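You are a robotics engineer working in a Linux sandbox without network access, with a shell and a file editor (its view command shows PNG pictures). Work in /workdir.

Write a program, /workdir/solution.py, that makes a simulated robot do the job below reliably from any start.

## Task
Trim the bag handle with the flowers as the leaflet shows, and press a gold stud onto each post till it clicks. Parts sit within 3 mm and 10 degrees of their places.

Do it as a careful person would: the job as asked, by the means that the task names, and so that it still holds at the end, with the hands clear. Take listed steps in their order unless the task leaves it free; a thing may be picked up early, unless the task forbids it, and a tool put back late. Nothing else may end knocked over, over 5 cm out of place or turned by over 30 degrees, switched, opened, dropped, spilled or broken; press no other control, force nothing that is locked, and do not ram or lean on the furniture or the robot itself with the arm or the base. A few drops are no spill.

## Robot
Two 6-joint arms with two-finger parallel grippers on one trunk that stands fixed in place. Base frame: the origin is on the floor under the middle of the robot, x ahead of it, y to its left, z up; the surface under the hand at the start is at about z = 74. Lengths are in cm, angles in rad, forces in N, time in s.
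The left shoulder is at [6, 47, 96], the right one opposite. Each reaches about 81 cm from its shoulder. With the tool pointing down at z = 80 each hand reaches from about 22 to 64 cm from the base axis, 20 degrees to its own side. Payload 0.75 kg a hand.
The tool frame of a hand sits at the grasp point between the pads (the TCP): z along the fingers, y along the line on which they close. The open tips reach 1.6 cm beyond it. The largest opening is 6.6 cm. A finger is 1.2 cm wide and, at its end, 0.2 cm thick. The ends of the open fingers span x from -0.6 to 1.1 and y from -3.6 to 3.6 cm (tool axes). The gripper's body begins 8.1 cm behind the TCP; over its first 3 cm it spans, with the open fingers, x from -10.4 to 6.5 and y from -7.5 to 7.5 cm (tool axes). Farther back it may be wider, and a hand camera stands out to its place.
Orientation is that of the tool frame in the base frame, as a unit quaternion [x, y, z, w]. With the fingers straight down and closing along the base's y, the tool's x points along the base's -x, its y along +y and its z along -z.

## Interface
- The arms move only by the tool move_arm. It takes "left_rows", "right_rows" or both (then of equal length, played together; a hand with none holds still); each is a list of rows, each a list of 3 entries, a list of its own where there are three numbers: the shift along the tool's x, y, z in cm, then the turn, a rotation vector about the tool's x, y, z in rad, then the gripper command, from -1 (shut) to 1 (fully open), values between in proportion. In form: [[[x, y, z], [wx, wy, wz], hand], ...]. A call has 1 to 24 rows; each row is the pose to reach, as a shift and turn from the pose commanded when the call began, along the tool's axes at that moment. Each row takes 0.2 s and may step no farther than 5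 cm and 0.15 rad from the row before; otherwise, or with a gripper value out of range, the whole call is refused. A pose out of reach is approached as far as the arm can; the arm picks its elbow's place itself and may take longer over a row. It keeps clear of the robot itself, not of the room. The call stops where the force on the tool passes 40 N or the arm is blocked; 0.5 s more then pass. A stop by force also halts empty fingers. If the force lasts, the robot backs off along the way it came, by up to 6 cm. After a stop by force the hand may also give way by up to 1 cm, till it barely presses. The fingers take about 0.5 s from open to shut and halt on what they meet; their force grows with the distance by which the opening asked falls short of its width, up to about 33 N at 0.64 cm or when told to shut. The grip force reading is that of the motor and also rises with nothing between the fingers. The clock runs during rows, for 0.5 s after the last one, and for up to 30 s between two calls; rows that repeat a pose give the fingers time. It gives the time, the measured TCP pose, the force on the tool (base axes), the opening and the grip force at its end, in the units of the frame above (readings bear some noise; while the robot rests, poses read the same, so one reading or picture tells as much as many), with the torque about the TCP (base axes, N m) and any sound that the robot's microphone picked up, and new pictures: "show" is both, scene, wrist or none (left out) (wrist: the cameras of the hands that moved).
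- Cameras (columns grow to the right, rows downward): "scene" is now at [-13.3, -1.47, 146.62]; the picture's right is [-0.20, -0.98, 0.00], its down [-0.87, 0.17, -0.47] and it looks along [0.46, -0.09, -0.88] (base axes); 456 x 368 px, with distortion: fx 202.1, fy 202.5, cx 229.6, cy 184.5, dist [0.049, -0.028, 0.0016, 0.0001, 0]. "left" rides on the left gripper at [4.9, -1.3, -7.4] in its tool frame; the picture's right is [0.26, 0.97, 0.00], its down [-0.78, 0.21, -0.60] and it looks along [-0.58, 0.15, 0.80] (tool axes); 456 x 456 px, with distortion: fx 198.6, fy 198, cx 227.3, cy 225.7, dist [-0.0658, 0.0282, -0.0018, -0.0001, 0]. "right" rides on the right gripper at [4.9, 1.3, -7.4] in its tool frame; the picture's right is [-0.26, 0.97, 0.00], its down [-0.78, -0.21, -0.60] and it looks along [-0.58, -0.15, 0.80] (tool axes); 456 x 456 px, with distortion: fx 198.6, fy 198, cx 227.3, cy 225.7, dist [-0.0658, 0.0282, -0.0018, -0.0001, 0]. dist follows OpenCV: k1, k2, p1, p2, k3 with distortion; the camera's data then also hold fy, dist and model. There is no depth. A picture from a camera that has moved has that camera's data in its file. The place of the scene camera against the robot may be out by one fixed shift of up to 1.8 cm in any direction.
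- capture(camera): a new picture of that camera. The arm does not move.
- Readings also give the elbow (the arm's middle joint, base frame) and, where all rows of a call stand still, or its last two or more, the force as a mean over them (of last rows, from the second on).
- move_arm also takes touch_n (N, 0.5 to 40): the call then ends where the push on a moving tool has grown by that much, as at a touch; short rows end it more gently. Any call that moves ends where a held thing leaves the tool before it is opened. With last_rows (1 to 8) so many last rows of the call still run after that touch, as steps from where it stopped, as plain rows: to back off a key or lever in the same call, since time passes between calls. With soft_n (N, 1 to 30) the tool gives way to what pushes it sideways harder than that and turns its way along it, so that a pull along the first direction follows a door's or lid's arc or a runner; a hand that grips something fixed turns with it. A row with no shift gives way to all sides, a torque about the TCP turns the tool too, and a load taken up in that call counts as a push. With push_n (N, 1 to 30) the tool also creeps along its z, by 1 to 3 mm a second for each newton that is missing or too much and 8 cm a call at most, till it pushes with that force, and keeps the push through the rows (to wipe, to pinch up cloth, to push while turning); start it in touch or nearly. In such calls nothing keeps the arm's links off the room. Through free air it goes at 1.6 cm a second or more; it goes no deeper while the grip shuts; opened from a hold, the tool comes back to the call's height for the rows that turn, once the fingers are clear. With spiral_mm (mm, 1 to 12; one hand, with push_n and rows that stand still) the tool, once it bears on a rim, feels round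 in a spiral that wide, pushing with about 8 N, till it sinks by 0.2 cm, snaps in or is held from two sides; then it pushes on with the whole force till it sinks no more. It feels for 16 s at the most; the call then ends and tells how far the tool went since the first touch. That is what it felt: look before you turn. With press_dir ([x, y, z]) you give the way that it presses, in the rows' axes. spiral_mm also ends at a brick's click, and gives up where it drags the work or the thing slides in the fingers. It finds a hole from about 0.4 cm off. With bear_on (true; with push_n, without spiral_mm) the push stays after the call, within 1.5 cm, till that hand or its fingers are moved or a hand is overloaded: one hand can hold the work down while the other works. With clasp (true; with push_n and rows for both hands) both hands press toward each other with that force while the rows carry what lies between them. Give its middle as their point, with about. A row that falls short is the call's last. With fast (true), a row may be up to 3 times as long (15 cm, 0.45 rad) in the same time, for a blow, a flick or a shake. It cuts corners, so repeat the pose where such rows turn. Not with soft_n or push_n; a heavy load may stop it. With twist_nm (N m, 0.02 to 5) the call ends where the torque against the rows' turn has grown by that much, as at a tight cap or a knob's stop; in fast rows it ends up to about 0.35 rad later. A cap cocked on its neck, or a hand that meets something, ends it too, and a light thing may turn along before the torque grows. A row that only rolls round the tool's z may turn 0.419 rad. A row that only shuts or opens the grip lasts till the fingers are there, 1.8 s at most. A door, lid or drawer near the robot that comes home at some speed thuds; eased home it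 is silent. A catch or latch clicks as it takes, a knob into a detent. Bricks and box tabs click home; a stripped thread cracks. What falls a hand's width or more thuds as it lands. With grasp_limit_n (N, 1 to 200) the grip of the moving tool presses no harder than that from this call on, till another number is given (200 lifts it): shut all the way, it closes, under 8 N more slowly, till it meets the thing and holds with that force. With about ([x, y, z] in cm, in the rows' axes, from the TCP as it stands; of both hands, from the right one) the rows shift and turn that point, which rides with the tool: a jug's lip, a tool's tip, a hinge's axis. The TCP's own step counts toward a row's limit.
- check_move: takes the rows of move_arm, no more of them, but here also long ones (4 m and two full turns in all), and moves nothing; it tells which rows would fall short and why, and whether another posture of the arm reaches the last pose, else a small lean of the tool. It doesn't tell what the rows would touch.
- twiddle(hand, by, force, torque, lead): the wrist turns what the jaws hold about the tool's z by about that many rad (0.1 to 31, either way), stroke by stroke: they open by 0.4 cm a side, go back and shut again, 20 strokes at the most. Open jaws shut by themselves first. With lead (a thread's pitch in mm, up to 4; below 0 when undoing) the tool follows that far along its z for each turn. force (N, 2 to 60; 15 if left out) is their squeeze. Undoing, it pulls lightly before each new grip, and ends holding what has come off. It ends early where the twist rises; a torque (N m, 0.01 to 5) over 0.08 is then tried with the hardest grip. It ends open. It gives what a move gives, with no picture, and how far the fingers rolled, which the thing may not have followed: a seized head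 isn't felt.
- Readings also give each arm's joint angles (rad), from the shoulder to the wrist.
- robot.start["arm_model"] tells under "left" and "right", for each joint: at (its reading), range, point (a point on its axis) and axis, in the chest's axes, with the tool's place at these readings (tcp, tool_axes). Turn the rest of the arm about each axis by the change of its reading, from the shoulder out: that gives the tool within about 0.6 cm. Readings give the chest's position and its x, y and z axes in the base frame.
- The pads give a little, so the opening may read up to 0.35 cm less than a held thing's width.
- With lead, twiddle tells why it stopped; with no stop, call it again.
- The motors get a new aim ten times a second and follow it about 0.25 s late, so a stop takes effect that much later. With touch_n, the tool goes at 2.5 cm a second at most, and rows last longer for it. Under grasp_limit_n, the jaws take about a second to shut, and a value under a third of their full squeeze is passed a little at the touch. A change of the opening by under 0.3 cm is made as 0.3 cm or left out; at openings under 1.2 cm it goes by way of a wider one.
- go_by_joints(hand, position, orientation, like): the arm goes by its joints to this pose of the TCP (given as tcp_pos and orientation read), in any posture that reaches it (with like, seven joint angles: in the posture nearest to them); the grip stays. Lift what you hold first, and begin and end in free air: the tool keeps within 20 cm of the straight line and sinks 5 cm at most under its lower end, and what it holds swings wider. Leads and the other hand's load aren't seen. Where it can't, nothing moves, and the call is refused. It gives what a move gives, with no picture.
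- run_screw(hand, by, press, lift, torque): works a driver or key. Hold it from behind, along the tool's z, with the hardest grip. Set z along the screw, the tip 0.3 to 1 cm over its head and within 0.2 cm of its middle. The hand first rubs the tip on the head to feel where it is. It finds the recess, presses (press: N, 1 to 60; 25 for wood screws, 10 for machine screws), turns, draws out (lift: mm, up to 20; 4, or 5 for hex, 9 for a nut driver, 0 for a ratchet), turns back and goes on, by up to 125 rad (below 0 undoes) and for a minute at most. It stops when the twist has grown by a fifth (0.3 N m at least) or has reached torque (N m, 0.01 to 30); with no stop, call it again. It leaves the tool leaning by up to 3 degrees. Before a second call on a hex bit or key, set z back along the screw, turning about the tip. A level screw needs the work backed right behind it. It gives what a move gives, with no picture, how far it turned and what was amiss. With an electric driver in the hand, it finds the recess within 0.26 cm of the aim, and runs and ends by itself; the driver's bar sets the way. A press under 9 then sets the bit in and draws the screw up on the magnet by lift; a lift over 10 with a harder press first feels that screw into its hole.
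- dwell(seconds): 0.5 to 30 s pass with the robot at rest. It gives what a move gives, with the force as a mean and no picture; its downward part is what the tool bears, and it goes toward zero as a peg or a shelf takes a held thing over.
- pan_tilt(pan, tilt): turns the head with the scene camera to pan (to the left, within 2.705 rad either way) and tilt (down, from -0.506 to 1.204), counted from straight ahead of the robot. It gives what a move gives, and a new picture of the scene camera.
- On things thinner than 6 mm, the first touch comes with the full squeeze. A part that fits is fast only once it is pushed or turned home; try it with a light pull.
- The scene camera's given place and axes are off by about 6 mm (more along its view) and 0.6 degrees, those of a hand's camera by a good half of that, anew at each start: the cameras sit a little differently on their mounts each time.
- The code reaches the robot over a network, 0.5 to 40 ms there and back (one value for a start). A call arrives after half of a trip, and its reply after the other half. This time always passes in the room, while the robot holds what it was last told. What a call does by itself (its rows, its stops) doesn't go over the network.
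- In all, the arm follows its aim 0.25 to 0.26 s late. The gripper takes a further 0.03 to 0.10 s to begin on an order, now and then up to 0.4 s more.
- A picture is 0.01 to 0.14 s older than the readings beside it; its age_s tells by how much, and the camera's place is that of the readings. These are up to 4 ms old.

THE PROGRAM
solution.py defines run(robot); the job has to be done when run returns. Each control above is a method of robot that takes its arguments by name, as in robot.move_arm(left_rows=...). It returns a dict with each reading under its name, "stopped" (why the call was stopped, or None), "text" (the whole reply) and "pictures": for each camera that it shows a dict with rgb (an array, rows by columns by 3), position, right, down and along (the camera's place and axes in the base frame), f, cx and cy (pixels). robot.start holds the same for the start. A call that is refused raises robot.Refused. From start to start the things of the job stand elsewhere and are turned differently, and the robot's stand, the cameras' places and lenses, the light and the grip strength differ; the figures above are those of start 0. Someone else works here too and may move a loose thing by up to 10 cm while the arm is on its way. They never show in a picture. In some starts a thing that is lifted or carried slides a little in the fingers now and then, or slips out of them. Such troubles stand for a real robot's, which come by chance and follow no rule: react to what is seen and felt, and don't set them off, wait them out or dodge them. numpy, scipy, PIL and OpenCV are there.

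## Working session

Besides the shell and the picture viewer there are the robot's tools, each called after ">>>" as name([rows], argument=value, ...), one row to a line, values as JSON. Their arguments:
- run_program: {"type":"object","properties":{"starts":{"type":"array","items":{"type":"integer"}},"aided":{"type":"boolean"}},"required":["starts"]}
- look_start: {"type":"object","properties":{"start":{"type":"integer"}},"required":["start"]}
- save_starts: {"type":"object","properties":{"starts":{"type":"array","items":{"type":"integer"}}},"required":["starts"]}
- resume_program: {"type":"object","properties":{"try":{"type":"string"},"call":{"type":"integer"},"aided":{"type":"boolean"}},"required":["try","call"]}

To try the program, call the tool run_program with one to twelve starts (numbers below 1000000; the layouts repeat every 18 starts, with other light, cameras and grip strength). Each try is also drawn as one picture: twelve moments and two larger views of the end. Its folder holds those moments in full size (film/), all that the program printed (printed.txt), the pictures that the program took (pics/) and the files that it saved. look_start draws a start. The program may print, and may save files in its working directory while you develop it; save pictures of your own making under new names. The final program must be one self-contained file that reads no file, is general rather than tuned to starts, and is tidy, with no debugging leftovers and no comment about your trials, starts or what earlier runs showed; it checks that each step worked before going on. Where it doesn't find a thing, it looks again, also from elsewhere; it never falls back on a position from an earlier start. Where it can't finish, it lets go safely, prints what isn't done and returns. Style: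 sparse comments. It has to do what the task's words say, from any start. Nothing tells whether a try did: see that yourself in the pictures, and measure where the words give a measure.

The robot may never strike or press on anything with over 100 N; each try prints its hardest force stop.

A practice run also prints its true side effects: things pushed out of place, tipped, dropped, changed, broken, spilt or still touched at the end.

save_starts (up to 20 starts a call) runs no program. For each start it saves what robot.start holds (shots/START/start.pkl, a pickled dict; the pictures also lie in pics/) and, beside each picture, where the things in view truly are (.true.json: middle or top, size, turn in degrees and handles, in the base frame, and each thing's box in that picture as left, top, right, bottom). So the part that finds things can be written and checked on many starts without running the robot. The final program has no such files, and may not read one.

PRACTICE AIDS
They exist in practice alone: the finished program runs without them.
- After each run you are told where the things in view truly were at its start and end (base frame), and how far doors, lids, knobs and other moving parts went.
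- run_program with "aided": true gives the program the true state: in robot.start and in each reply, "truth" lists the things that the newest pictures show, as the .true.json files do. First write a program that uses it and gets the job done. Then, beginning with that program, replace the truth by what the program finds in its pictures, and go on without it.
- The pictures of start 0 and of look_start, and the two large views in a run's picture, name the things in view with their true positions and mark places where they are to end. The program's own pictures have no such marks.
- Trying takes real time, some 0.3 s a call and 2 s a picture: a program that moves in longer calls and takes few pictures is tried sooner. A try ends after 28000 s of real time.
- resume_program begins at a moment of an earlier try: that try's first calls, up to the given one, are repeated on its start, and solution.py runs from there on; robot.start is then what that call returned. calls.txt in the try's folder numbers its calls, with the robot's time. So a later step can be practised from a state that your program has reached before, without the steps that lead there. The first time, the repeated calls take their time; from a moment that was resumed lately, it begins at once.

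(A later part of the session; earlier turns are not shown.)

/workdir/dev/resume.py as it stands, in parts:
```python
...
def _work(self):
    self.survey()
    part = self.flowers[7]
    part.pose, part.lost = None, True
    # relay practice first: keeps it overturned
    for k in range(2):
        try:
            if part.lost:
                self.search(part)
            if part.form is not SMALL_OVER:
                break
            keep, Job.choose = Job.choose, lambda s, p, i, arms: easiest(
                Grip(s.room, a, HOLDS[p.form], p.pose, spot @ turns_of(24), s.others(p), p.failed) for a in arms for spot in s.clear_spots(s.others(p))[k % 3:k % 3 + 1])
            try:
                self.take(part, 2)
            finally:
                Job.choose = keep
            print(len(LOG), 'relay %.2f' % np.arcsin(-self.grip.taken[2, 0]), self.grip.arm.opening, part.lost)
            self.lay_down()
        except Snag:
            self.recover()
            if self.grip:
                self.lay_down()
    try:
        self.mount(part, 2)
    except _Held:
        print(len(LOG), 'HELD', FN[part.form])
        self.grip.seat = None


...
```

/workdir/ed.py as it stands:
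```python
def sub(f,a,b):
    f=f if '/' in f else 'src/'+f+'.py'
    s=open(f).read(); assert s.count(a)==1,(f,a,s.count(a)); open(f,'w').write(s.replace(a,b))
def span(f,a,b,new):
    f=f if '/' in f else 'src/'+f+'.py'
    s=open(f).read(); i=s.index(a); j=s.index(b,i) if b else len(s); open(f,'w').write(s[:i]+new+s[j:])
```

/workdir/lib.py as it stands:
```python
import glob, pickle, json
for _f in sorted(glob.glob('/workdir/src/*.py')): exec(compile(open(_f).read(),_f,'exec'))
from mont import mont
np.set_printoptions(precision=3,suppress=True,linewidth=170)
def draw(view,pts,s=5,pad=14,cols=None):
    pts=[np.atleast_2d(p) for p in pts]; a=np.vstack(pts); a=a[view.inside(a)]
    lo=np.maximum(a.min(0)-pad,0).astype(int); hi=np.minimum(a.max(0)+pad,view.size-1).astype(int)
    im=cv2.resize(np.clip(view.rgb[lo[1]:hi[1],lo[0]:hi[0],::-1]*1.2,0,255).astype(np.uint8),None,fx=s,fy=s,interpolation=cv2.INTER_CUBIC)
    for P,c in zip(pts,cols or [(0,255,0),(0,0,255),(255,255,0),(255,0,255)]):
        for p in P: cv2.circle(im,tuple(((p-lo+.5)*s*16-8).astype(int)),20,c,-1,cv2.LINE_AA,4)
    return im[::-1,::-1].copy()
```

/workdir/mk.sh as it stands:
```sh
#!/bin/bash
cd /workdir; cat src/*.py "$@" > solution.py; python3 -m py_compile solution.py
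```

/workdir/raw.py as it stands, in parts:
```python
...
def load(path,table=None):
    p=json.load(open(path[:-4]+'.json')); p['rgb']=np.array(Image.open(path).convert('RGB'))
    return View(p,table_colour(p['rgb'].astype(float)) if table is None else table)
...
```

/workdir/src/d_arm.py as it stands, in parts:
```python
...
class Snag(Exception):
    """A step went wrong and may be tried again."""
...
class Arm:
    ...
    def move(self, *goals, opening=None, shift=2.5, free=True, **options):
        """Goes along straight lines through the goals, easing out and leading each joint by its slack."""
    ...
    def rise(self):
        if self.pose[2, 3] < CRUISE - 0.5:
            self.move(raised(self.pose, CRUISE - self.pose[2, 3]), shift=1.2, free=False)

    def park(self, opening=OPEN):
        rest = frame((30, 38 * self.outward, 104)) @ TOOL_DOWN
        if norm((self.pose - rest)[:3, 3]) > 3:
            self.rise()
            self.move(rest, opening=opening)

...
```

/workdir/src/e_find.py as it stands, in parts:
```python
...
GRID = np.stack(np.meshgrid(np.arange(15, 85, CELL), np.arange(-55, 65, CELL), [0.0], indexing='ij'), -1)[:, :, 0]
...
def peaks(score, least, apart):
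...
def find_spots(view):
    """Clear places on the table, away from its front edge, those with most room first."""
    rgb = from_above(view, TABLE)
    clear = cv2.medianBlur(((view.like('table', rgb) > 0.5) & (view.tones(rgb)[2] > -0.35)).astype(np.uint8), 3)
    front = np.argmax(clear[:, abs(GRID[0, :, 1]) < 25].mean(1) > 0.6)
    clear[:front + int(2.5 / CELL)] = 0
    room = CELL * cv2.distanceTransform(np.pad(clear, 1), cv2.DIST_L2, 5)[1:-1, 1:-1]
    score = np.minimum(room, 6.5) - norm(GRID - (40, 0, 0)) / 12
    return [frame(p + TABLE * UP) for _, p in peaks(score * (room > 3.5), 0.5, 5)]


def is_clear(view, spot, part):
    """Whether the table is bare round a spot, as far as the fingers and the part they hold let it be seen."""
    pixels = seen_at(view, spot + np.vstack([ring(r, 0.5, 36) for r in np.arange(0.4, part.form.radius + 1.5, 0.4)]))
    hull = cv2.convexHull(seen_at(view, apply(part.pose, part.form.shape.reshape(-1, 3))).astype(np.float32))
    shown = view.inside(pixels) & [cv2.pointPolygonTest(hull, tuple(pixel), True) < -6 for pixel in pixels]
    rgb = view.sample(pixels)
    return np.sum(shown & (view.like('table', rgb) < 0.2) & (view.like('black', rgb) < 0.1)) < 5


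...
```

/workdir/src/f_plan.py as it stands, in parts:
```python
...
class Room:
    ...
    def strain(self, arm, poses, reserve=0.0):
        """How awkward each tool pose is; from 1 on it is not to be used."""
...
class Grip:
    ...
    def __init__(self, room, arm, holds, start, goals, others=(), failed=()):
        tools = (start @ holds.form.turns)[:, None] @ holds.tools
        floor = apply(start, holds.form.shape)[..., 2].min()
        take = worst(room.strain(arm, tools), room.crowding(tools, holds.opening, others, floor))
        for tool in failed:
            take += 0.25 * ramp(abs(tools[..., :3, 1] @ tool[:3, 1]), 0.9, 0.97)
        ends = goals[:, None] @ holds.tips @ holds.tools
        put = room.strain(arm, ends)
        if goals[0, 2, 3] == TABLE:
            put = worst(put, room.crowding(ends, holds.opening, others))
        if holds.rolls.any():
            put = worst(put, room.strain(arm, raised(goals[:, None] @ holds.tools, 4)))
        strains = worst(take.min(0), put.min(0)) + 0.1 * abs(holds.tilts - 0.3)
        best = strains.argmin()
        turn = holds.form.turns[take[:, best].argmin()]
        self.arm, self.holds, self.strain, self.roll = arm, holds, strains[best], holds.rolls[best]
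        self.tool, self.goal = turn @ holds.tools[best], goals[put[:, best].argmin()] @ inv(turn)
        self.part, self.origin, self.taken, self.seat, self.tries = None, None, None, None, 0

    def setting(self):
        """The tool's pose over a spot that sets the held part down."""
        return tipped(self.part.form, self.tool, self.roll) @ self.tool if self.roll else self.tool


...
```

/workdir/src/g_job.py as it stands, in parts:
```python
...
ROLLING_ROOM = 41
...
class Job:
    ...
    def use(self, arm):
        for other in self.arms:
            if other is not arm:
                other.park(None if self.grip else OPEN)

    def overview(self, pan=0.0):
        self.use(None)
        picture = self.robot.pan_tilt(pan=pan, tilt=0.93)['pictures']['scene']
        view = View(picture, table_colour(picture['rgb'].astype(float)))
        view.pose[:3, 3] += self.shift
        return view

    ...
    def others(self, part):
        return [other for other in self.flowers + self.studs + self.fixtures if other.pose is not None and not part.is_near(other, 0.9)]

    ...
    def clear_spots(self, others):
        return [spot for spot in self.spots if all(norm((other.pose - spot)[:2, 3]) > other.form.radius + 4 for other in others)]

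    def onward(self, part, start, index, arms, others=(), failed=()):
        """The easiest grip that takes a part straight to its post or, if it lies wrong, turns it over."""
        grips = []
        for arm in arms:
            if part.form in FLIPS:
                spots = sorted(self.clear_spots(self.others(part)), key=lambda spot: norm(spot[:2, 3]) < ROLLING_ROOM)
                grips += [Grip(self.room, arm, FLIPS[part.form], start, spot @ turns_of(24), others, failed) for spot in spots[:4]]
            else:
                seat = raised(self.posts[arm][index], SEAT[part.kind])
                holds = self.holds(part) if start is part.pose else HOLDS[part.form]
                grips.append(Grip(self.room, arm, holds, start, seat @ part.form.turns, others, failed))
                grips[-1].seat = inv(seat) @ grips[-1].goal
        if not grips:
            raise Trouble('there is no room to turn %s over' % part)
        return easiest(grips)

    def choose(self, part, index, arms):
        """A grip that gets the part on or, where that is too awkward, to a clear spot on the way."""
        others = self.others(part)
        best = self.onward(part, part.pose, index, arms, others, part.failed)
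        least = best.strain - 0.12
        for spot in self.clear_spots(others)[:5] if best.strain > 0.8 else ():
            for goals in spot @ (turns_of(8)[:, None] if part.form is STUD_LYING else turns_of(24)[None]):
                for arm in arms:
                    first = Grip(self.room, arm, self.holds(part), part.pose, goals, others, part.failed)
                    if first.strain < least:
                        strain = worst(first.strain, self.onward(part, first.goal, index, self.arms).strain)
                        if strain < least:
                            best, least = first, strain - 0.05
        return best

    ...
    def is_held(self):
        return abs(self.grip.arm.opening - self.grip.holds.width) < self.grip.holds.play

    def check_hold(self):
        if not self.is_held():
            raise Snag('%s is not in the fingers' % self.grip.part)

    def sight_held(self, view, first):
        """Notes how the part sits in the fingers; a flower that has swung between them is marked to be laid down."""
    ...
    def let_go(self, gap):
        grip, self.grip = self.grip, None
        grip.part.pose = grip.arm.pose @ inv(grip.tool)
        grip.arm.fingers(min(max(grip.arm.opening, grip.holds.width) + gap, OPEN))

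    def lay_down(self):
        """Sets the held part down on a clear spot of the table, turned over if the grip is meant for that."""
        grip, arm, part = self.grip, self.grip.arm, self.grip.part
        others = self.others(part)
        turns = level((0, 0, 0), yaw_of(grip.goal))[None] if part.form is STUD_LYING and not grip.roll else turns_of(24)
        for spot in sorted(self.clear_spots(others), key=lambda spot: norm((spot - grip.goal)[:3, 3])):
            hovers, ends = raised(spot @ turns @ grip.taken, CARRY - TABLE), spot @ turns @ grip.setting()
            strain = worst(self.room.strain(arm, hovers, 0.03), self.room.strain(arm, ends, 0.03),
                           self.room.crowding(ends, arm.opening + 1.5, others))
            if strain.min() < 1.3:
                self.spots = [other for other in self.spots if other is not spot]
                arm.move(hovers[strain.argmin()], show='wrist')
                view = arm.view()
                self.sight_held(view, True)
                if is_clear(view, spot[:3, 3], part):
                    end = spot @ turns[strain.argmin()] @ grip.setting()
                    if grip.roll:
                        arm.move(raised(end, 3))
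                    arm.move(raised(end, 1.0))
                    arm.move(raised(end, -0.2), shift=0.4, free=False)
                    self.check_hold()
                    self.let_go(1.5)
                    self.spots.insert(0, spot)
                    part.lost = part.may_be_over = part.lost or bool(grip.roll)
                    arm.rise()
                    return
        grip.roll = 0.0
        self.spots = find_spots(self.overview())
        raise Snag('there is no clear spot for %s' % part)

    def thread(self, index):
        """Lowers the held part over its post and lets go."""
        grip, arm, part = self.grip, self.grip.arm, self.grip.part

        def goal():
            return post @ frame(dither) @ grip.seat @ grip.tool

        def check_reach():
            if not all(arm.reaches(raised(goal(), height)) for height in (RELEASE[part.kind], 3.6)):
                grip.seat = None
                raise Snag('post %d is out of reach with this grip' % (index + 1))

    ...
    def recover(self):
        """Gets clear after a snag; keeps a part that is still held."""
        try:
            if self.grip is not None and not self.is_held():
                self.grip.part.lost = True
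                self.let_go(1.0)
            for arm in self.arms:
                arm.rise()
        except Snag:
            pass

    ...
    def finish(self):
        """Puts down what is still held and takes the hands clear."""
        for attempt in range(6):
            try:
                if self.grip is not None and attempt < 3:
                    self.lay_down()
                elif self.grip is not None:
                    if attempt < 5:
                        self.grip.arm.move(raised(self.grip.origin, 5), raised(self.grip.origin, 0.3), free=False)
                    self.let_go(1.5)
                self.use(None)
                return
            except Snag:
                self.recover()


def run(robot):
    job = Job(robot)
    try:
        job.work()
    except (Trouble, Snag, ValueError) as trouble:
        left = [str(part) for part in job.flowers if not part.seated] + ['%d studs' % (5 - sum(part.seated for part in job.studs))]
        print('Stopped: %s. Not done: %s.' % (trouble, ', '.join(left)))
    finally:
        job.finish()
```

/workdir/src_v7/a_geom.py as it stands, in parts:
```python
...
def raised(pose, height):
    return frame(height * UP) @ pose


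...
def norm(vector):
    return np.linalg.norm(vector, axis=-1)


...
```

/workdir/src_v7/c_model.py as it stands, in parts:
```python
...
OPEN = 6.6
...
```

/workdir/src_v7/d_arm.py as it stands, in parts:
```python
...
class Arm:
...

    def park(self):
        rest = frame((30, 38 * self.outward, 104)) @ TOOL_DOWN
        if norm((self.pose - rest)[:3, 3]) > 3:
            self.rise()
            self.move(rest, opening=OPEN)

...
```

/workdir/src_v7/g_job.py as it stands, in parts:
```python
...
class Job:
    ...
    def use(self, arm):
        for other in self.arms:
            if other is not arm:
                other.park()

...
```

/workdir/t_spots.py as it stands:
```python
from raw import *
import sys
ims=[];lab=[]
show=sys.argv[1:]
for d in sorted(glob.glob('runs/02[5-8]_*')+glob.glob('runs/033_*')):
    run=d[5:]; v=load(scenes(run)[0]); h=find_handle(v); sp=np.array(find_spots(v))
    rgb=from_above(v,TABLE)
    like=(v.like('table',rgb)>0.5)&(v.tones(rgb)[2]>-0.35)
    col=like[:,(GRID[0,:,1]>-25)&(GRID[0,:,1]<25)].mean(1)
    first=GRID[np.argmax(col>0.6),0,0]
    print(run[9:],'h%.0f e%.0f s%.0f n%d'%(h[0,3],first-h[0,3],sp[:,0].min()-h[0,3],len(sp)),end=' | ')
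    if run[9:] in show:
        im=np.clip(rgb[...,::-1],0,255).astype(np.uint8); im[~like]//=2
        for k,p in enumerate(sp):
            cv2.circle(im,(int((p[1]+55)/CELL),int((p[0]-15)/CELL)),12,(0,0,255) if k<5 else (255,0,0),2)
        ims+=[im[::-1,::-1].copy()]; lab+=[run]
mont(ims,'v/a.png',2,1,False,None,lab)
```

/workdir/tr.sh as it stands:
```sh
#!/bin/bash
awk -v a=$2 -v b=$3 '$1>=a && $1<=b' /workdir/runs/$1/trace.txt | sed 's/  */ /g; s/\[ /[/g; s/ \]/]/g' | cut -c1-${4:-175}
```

```bash
cd /workdir && ./tr.sh 039_start119 13 175 150 | grep -v 'hndl\|fallen\|RECOVER\|part STUD\|part LARGE\|SMALL [pwyb]\|SEARCH\|TAKE\|found' | sed 's/ d \[.*\] T/ T/; s/part SMALL_OVER red//; s/; the commanded.*//; s/move_arm stopped//' | awk '{ if ($2=="sh" && prev=="sh") {last=$0} else { if (last!="") print last; last=""; print } prev=$2 }' | head -100
```

```text
15  sh 0.92 [55.27 -24.08 73.5] d [0.29 -0.06 -0.18 -0.88 0.63 0.17] 
19  sh 0.66 [55.01 -24.01 73.87] d [-0.05 0.01 0.03 -0.17 0.28 -0.04] 
21 !!  in row 3 (right hand): the held thing left the tool
22 SNAG the right arm was stopped
28  sh 0.90 [55.53 -24.03 73.57] T(55.2 -24.3 74.0 y-107 t180)
34  sh 0.76 [55.27 -24.03 77.82] T(55.2 -24.4 77.9 y-108 t178)
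34 opening 3.2
34 LAY_DOWN
35  sh 0.74 [60.06 -15.66 77.93] T(59.9 -16.0 78.0 y-113 t178)
35 clear True [60.2 -15.6 74.]
39 MOUNT the small red flower 2
39 choose right tilt 0.40 strain 0.18 relay [37.6 6.2 74.]
40  sh 0.88 [60.46 -15.53 73.65] T(60.0 -16.0 74.0 y-112 t179)
40 choose right tilt 0.40 strain 0.18 relay [37.6 6.2 74.]
41  sh 0.80 [60.22 -15.51 73.8] T(60.0 -16.0 74.0 y-112 t179)
44  sh 0.63 [60.18 -15.51 73.92] T(60.0 -16.0 74.0 y-112 t179)
45 SNAG the small red flower is not in the fingers
49 choose right tilt 0.40 strain 0.61 relay [37.6 6.2 74.]
51  sh 0.89 [62.32 -14.36 73.64] T(60.0 -16.0 74.0 y-112 t179)
51 choose right tilt 0.50 strain 0.64 relay [37.6 6.2 74.]
52  sh 0.82 [62.03 -14.22 73.85] T(60.0 -16.0 74.0 y-112 t179)
57  sh 0.80 [61.86 -14.09 77.89] T(61.8 -14.6 77.9 y-111 t180)
57 opening 3.17
57 LAY_DOWN
58  sh 0.82 [37.54 5.97 78.08] T(37.6 5.4 78.0 y-96 t178)
58 clear True [37.6 6.2 74.]
60 !!  in row 6 (right hand): the held thing left the tool
61 SNAG the right arm was stopped
65 choose left tilt -0.45 strain 1.15 flip [46.4 14.6 74.]
69  sh 0.96 [40.31 7.86 73.31] T(37.7 5.5 74.9 y-97 t177)
69 choose left tilt -0.45 strain 1.15 flip [46.4 14.6 74.]
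71  sh 0.91 [39.39 7.72 73.26] T(37.7 5.5 74.9 y-97 t177)
80  sh 0.84 [38.5 7.71 77.79] T(38.5 7.3 78.3 y-88 t180)
80 opening 2.47
80 LAY_DOWN
81  sh 0.84 [45.78 14.3 77.97] T(45.9 14.0 78.4 y-73 t179)
81 clear True [46.4 14.6 74.]
82 !!  in row 14 (left hand): the held thing left the tool
83 SNAG the left arm was stopped
89 choose right tilt 0.50 strain 0.95 relay [60.2 -15.6 74.]
91  sh 0.90 [44.15 10.69 73.59] T(44.0 9.9 74.0 y-143 t180)
91 choose right tilt 0.50 strain 1.05 relay [60.2 -15.6 74.]
92  sh 0.82 [43.88 10.43 73.83] T(44.0 9.9 74.0 y-143 t180)
96  sh 0.71 [43.93 10.46 73.96] T(44.0 9.9 74.0 y-143 t180)
97 SNAG the small red flower is not in the fingers
102 choose left tilt 0.30 strain 3.71 relay [60.2 -15.6 74.]
104  sh 0.92 [45.39 16.43 73.02] T(45.0 16.3 74.0 y155 t180)
104 choose left tilt 0.30 strain 3.71 relay [60.2 -15.6 74.]
105  sh 0.88 [45.39 16.54 73.44] T(45.0 16.3 74.0 y155 t180)
108  sh 0.73 [45.28 16.45 73.65] T(45.0 16.3 74.0 y155 t180)
109 !!  in row 1 (left hand): the held thing left the tool
110 !! go_by_joints stopped (left hand): the held thing left the tool
110 SNAG the left arm was stopped
114 choose left tilt 0.30 strain 3.71 relay [60.2 -15.6 74.]
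116  sh 0.92 [47.29 12.58 72.95] T(46.7 12.4 74.0 y166 t180)
116 choose left tilt 0.30 strain 3.71 relay [60.2 -15.6 74.]
117  sh 0.87 [47.14 12.7 73.44] T(46.7 12.4 74.0 y166 t180)
122  sh 0.81 [47.22 12.88 77.7] T(46.8 12.7 78.1 y167 t180)
122 opening 3.22
122 LAY_DOWN
123  sh 0.84 [41.65 16.07 77.81] T(41.3 16.0 78.2 y148 t179)
123 clear True [41.4 16. 74.]
127 choose left tilt -0.45 strain 1.22 flip [41.4 16. 74.]
128  sh 0.96 [42.06 16.51 73.4] T(41.2 16.0 74.0 y147 t180)
128 choose left tilt -0.45 strain 1.22 flip [41.4 16. 74.]
129  sh 0.97 [41.72 16.33 73.66] T(41.2 16.0 74.0 y147 t180)
137  sh 0.06 [42.21 15.94 77.69] T(41.7 16.3 77.6 y146 t179)
137 opening 2.45
137 LAY_DOWN
139  sh 0.05 [41.16 15.96 77.79] T(41.3 15.2 78.0 y-48 t178)
139 clear False [41.4 16. 74.]
142 SNAG there is no clear spot for the small red flower
142 LAY_DOWN
144  sh 0.06 [46.45 14.26 78.47] T(45.9 14.6 78.3 y148 t176)
144 clear False [46.2 14.4 74.]
145  sh 0.07 [37.74 5.89 78.39] T(37.3 6.3 78.2 y132 t176)
145 clear False [37.6 6. 74.]
149 SNAG there is no clear spot for the small red flower
149 LAY_DOWN
151  sh 0.06 [46.4 14.56 78.57] T(45.9 14.9 78.4 y148 t176)
151 clear False [46.2 14.6 74.]
152  sh 0.09 [37.78 5.85 78.52] T(37.4 6.3 78.3 y132 t176)
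152 clear False [37.6 6. 74.]
156 SNAG there is no clear spot for the small red flower
156 LAY_DOWN
158  sh 0.06 [46.48 14.37 78.44] T(46.0 14.8 78.3 y148 t176)
158 clear False [46.2 14.4 74.]
159  sh 0.08 [38. 5.83 78.41] T(37.5 6.3 78.2 y133 t176)
159 clear False [37.6 6. 74.]
163 SNAG there is no clear spot for the small red flower
163 LAY_DOWN
165  sh 0.07 [46.47 14.4 78.53] T(45.9 14.8 78.4 y148 t176)
165 clear False [46.2 14.4 74.]
166  sh 0.07 [37.85 5.94 78.34] T(37.4 6.3 78.2 y133 t176)
166 clear False [37.6 6. 74.]
168 !!  in row 24 (left hand): the held thing left the tool
169 !! go_by_joints None ['heard: thud, thud']
169 SNAG the left arm was stopped
```

```bash
cd /workdir && python3 - <<'E'
from replay import *
for run in ('039_start119','038_start109','036_start119'):
    st,L,F=pickle.load(open(f'runs/{run}/log.pkl','rb'))
    print(run)
    for i,(n,kw,r) in enumerate(L):
        if 'grasp_limit_n' in kw:
            s='left' if 'left_rows' in kw else 'right'
            out=[]
            for n2,k2,r2 in L[i:i+8]:
                if not r2: continue
                out.append('%.2f/%d%s'%(r2[s+'_opening'],r2[s+'_gripper_force'],'!'*bool(r2.get('stopped'))))
                if r2[s+'_opening']<1 or r2[s+'_opening']>3.6: break
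            P=Rotation.from_quat(r[s+'_orientation']).as_matrix()
            print(i+1,'tilt %.2f'%np.arcsin(-P[2,0]),'Fz %.0f'%r[s+'_wrist_force'][2],*out)
E
```

```text
039_start119
20 tilt 0.32 Fz 5 3.17/18 0.05/0!
33 tilt 0.32 Fz 2 3.20/19 3.20/19 3.20/19 3.20/19 3.20/18 4.70/0
45 tilt 0.41 Fz 0 0.00/18
56 tilt 0.53 Fz 4 3.17/18 3.17/18 3.17/17 3.17/18 0.00/15!
79 tilt -0.45 Fz -0 2.47/17 2.47/17 2.47/17 0.00/0!
97 tilt 0.53 Fz -3 0.00/16
109 tilt 0.30 Fz 2 1.80/12! 0.00/7!
121 tilt 0.29 Fz 7 3.22/17 3.22/18 3.22/17 3.22/17 3.22/18 4.72/0
136 tilt -0.47 Fz 7 2.47/19 2.45/19 2.45/18 2.45/19 2.45/18 2.45/19 2.45/19 2.45/19
038_start109
21 tilt 0.31 Fz 4 3.20/17 3.20/17 3.20/18 3.20/18 3.20/18 4.72/0
34 tilt 0.30 Fz 3 0.79/1!
48 tilt -0.48 Fz -0 2.48/17 2.48/17 2.48/17 2.48/17 0.00/0!
65 tilt 0.38 Fz 3 3.10/18 3.10/17 3.10/18 3.10/18 3.10/17 4.59/0
036_start119
21 tilt 0.31 Fz 5 3.22/18 3.22/18 3.22/19 3.22/18 3.22/18 4.72/0
33 tilt 0.30 Fz 3 3.19/19 3.19/19 3.19/19 3.19/19 3.19/18 4.68/0
45 tilt 0.41 Fz 1 2.47/18 2.47/18 0.00/25!
59 tilt -0.30 Fz 2 3.19/17 0.00/25!
73 tilt -0.25 Fz 2 3.20/19 3.20/19 3.20/18 3.20/19 3.20/19 3.20/19 3.20/19 4.72/0
91 tilt 0.30 Fz 3 3.10/19 3.10/19 3.10/19 3.10/18 3.10/19 4.61/0
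```

```bash
cd /workdir && python3 - <<'E'
from ed import *
sub('d_arm',"    def park(self, opening=OPEN):","    def park(self):")
sub('d_arm',"self.move(rest, opening=opening)","self.move(rest, opening=OPEN)")
sub('g_job',"                other.park(None if self.grip else OPEN)","                other.park()")
sub('f_plan',"        self.part, self.origin, self.taken, self.seat, self.tries = None, None, None, None, 0\n","        self.part = self.origin = self.taken = self.seat = self.spot = None\n        self.tries = 0\n")
sub('e_find',"cv2.pointPolygonTest(hull, tuple(pixel), True) < -6 for","cv2.pointPolygonTest(hull, tuple(pixel), True) < (-25 if part.lost else -6) for")
sub('e_find',"np.minimum(room, 6.5) - norm(GRID - (40, 0, 0)) / 12","np.minimum(room, 5.5) - norm(GRID - (42, 4, 0)) / 12")
sub('e_find',"peaks(score * (room > 3.5), 0.5, 5)","peaks(score * (room > 3.5), 0.5, 6.5)")
sub('g_job',"""                spots = sorted(self.clear_spots(self.others(part)), key=lambda spot: norm(spot[:2, 3]) < ROLLING_ROOM)
""","""                spots = sorted(self.clear_spots(self.others(part)),
                               key=lambda spot: norm((spot - start)[:2, 3]) + 25 * (norm(spot[:2, 3]) < ROLLING_ROOM))
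""")
sub('g_job',"self.clear_spots(others)[:5] if best","self.clear_spots(others)[:6] if best")
span('g_job',"            if strain.min() < 1.3:\n                self.spots","    def thread(",'''            if strain.min() < 1.3:
                break
        else:
            self.put_back()
            self.spots = find_spots(self.overview())
            return
        grip.spot = spot
        arm.move(hovers[strain.argmin()], show='wrist')
        view = arm.view()
        self.sight_held(view, True)
        if not is_clear(view, spot[:3, 3], part):
            raise Snag('the spot for %s is not clear' % part)
        end = spot @ turns[strain.argmin()] @ grip.setting()
        if grip.roll:
            arm.move(raised(end, 3))
        arm.move(raised(end, 1.0))
        arm.move(raised(end, -0.2), shift=0.4, free=False)
        self.check_hold()
        self.let_go(1.5)
        part.lost = part.may_be_over = part.lost or bool(grip.roll)
        arm.rise()

    def put_back(self):
        """Lets go of the held part where it was taken."""
        grip = self.grip
        grip.arm.move(raised(grip.origin, 4))
        grip.arm.move(raised(grip.origin, 0.1), shift=0.7, free=False)
        self.let_go(1.5)
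        grip.part.lost = True
        grip.arm.rise()

''')
span('g_job',"        for attempt in range(6):","def run(robot)",'''        for release in [self.lay_down] * 4 + [self.put_back] * 2 + [lambda: self.let_go(1.5)] * 2:
            try:
                if self.grip is not None:
                    release()
                self.use(None)
                return
            except Snag:
                self.recover()


''')
sub('g_job','''        """Gets clear after a snag; keeps a part that is still held."""
        try:
            if self.grip is not None and not self.is_held():
''','''        """Gets clear after a snag; keeps a part that is still held, and gives up the spot that it was meant for."""
        try:
            if self.grip is not None and self.is_held():
                self.spots = [spot for spot in self.spots if spot is not self.grip.spot]
            elif self.grip is not None:
''')
E
sed -i 's/sp=np.array(find_spots(v))/sp=np.array(find_spots(v))[:,:3,3]/; s/if k<5 else/if k<6 else/' t_spots.py; python3 t_spots.py 119 111 109 117 108 110 | cut -c1-10; grep -n "use(\|overview(" src/g_job.py | cut -c1-110
```

```text
1 h48 e-27
62:    def use(self, arm):
67:    def overview(self, pan=0.0):
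68:        self.use(None)
82:        self.use(arm)
92:            view = self.overview(pan)
216:        view = self.overview()
305:        self.use(arm)
391:            self.spots = find_spots(self.overview())
485:        self.use(arm)
615:                self.use(None)
```

View /workdir/v/a.png

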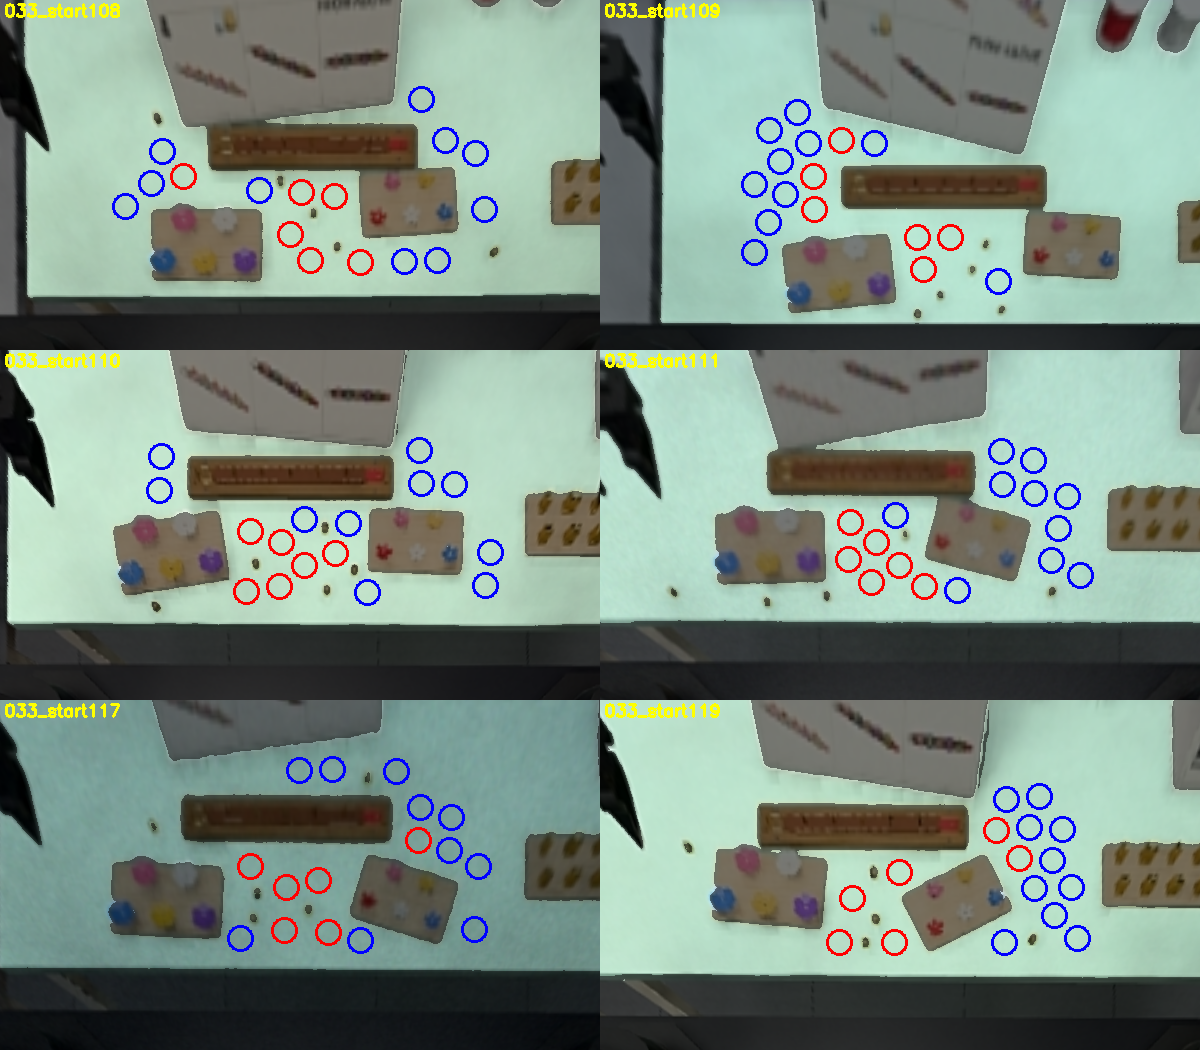

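```bash
cd /workdir && sed -i 's/range(2)/range(0)/' dev/resume.py && ./mk.sh dev/hooks.py dev/resume.py
```

```text
(no output)
```

>>> resume_program(try="035_start119", call=65, aided=true)

```text
start 119: the program ran to its end; ended at 351 s after 72 calls; force stops 0; side effects: none; picture: runs/040_start119/film.png
truly, at the start (base frame, cm): large flower middle [51.5, 34.2, 75.8], turned -44.0 degrees; large flower middle [43.8, 38.9, 75.8], turned -95.0 degrees; large flower middle [50.8, 26.2, 75.8], turned -27.0 degrees; large flower middle [42.5, 22.9, 75.8], turned -61.0 degrees; large flower middle [43.2, 30.9, 75.8], turned -78.0 degrees; small flower middle [41.8, -8.2, 75.8], turned -46.0 degrees; small flower middle [49.2, -8.0, 75.8], turned 5.0 degrees; small flower middle [38.8, -2.3, 75.8], turned -63.0 degrees; small flower middle [46.2, -2.2, 75.8], turned -12.0 degrees; small flower middle [44.9, -14.0, 75.8], turned -29.0 degrees; press stud middle [37.4, -21.6, 74.7], turned -51.0 degrees; press stud middle [41.2, 9.5, 74.7], turned 94.0 degrees; press stud middle [36.5, 11.5, 74.7], turned 151.0 degrees; press stud middle [50.5, 9.9, 74.7], turned 139.0 degrees; large peg board middle [47.2, 30.6, 75.0], turned -95.0 degrees; small peg board middle [44.7, -6.6, 75.0], turned -63.0 degrees
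truly, at the end (base frame, cm): large flower middle [51.5, 34.2, 75.8], turned -44.0 degrees; large flower middle [43.8, 38.9, 75.8], turned -95.0 degrees; large flower middle [50.8, 26.2, 75.8], turned -27.0 degrees; large flower middle [42.5, 22.9, 75.8], turned -61.0 degrees; large flower middle [43.2, 30.9, 75.8], turned -78.0 degrees; small flower middle [41.8, -8.1, 75.8], turned -46.0 degrees; small flower middle [49.2, -8.0, 75.8], turned 5.0 degrees; small flower middle [51.3, 4.8, 74.4], turned -167.0 degrees; small flower middle [46.2, -2.1, 75.8], turned -12.0 degrees; small flower middle [44.9, -14.0, 75.8], turned -29.0 degrees; press stud middle [37.4, -21.6, 74.7], turned -51.0 degrees; press stud middle [50.5, 9.9, 74.7], turned 139.0 degrees; letter c stamp middle [47.4, -38.7, 76.0], turned -90.0 degrees; letter a stamp middle [47.4, -43.9, 76.0], turned -90.0 degrees; large peg board middle [47.2, 30.6, 75.0], turned -95.0 degrees; letter m stamp middle [47.4, -49.1, 76.0], turned -90.0 degrees
13 found SMALL_OVER T(41.8 -8.1 75.4 y-46 t0)
21 snag the small red flower is not in the fingers 
25 found SMALL_OVER T(41.8 -8.1 75.4 y-46 t0)
34 snag the right arm was stopped ): the held thing left the tool; t
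45 found SMALL T(49.5 -25.6 74.0 y178 t0)
66 HELD SMALL
END ? ? ? ? ? | ? ? ? ? ? | ? ? ? ? ?
seated 0 calls 72 cpu 14
```

>>> resume_program(try="035_start109", call=237, aided=true)

```text
start 109: the program ran to its end; ended at 780 s after 46 calls; force stops 0; side effects: none; picture: runs/041_start109/film.png
truly, at the start (base frame, cm): large flower middle [35.5, 22.6, 75.8], turned -33.0 degrees; large flower middle [27.1, 25.7, 75.8], turned -84.0 degrees; large flower middle [36.4, 14.6, 75.8], turned -16.0 degrees; large flower middle [28.9, 9.8, 75.8], turned -50.0 degrees; large flower middle [28.0, 17.7, 75.8], turned -67.0 degrees; small flower middle [34.4, -28.9, 75.8], turned -76.0 degrees; small flower middle [40.8, -32.6, 75.8], turned -25.0 degrees; small flower middle [34.7, -22.4, 75.8], turned -93.0 degrees; small flower middle [41.2, -26.0, 75.8], turned -42.0 degrees; small flower middle [34.0, -35.5, 75.8], turned -59.0 degrees; press stud middle [32.6, -8.9, 74.7], turned -154.0 degrees; press stud middle [37.8, -11.6, 74.7], turned 28.0 degrees; press stud middle [24.4, -14.7, 74.7], turned 167.0 degrees; press stud middle [23.5, 2.2, 74.7], turned -49.0 degrees; press stud middle [27.5, -2.3, 74.7], turned 72.0 degrees; small peg board middle [37.6, -29.1, 75.0], turned -93.0 degrees
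truly, at the end (base frame, cm): large flower middle [35.5, 22.6, 75.8], turned -33.0 degrees; large flower middle [27.1, 25.7, 75.8], turned -84.0 degrees; large flower middle [36.4, 14.6, 75.8], turned -16.0 degrees; large flower middle [28.9, 9.8, 75.8], turned -50.0 degrees; large flower middle [28.0, 17.7, 75.8], turned -67.0 degrees; small flower middle [34.3, -29.0, 75.8], turned -76.0 degrees; small flower middle [40.8, -32.6, 75.8], turned -25.0 degrees; small flower middle [41.2, -4.1, 74.4], turned 30.0 degrees; small flower middle [41.1, -26.0, 75.8], turned -42.0 degrees; small flower middle [34.0, -35.6, 75.8], turned -59.0 degrees; press stud middle [32.6, -8.9, 74.7], turned -154.0 degrees; press stud middle [37.8, -11.6, 74.7], turned 28.0 degrees; press stud middle [24.4, -14.7, 74.7], turned 167.0 degrees; small peg board middle [37.6, -29.1, 75.0], turned -93.0 degrees; letter c stamp middle [37.4, -53.7, 76.0], turned -90.0 degrees; letter e stamp middle [43.6, -53.7, 76.0], turned -90.0 degrees
14 found SMALL_OVER 
32 found SMALL T(47.9 27.6 74.0 y21 t0)
40 HELD SMALL
END ? ? ? ? ? | ? ? ? ? ? | ? ? ? ? ?
seated 0 calls 46 cpu 12
```

```bash
cd /workdir && cp -r src src_v8 && ./mk.sh dev/hooks.py
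```

```text
(no output)
```

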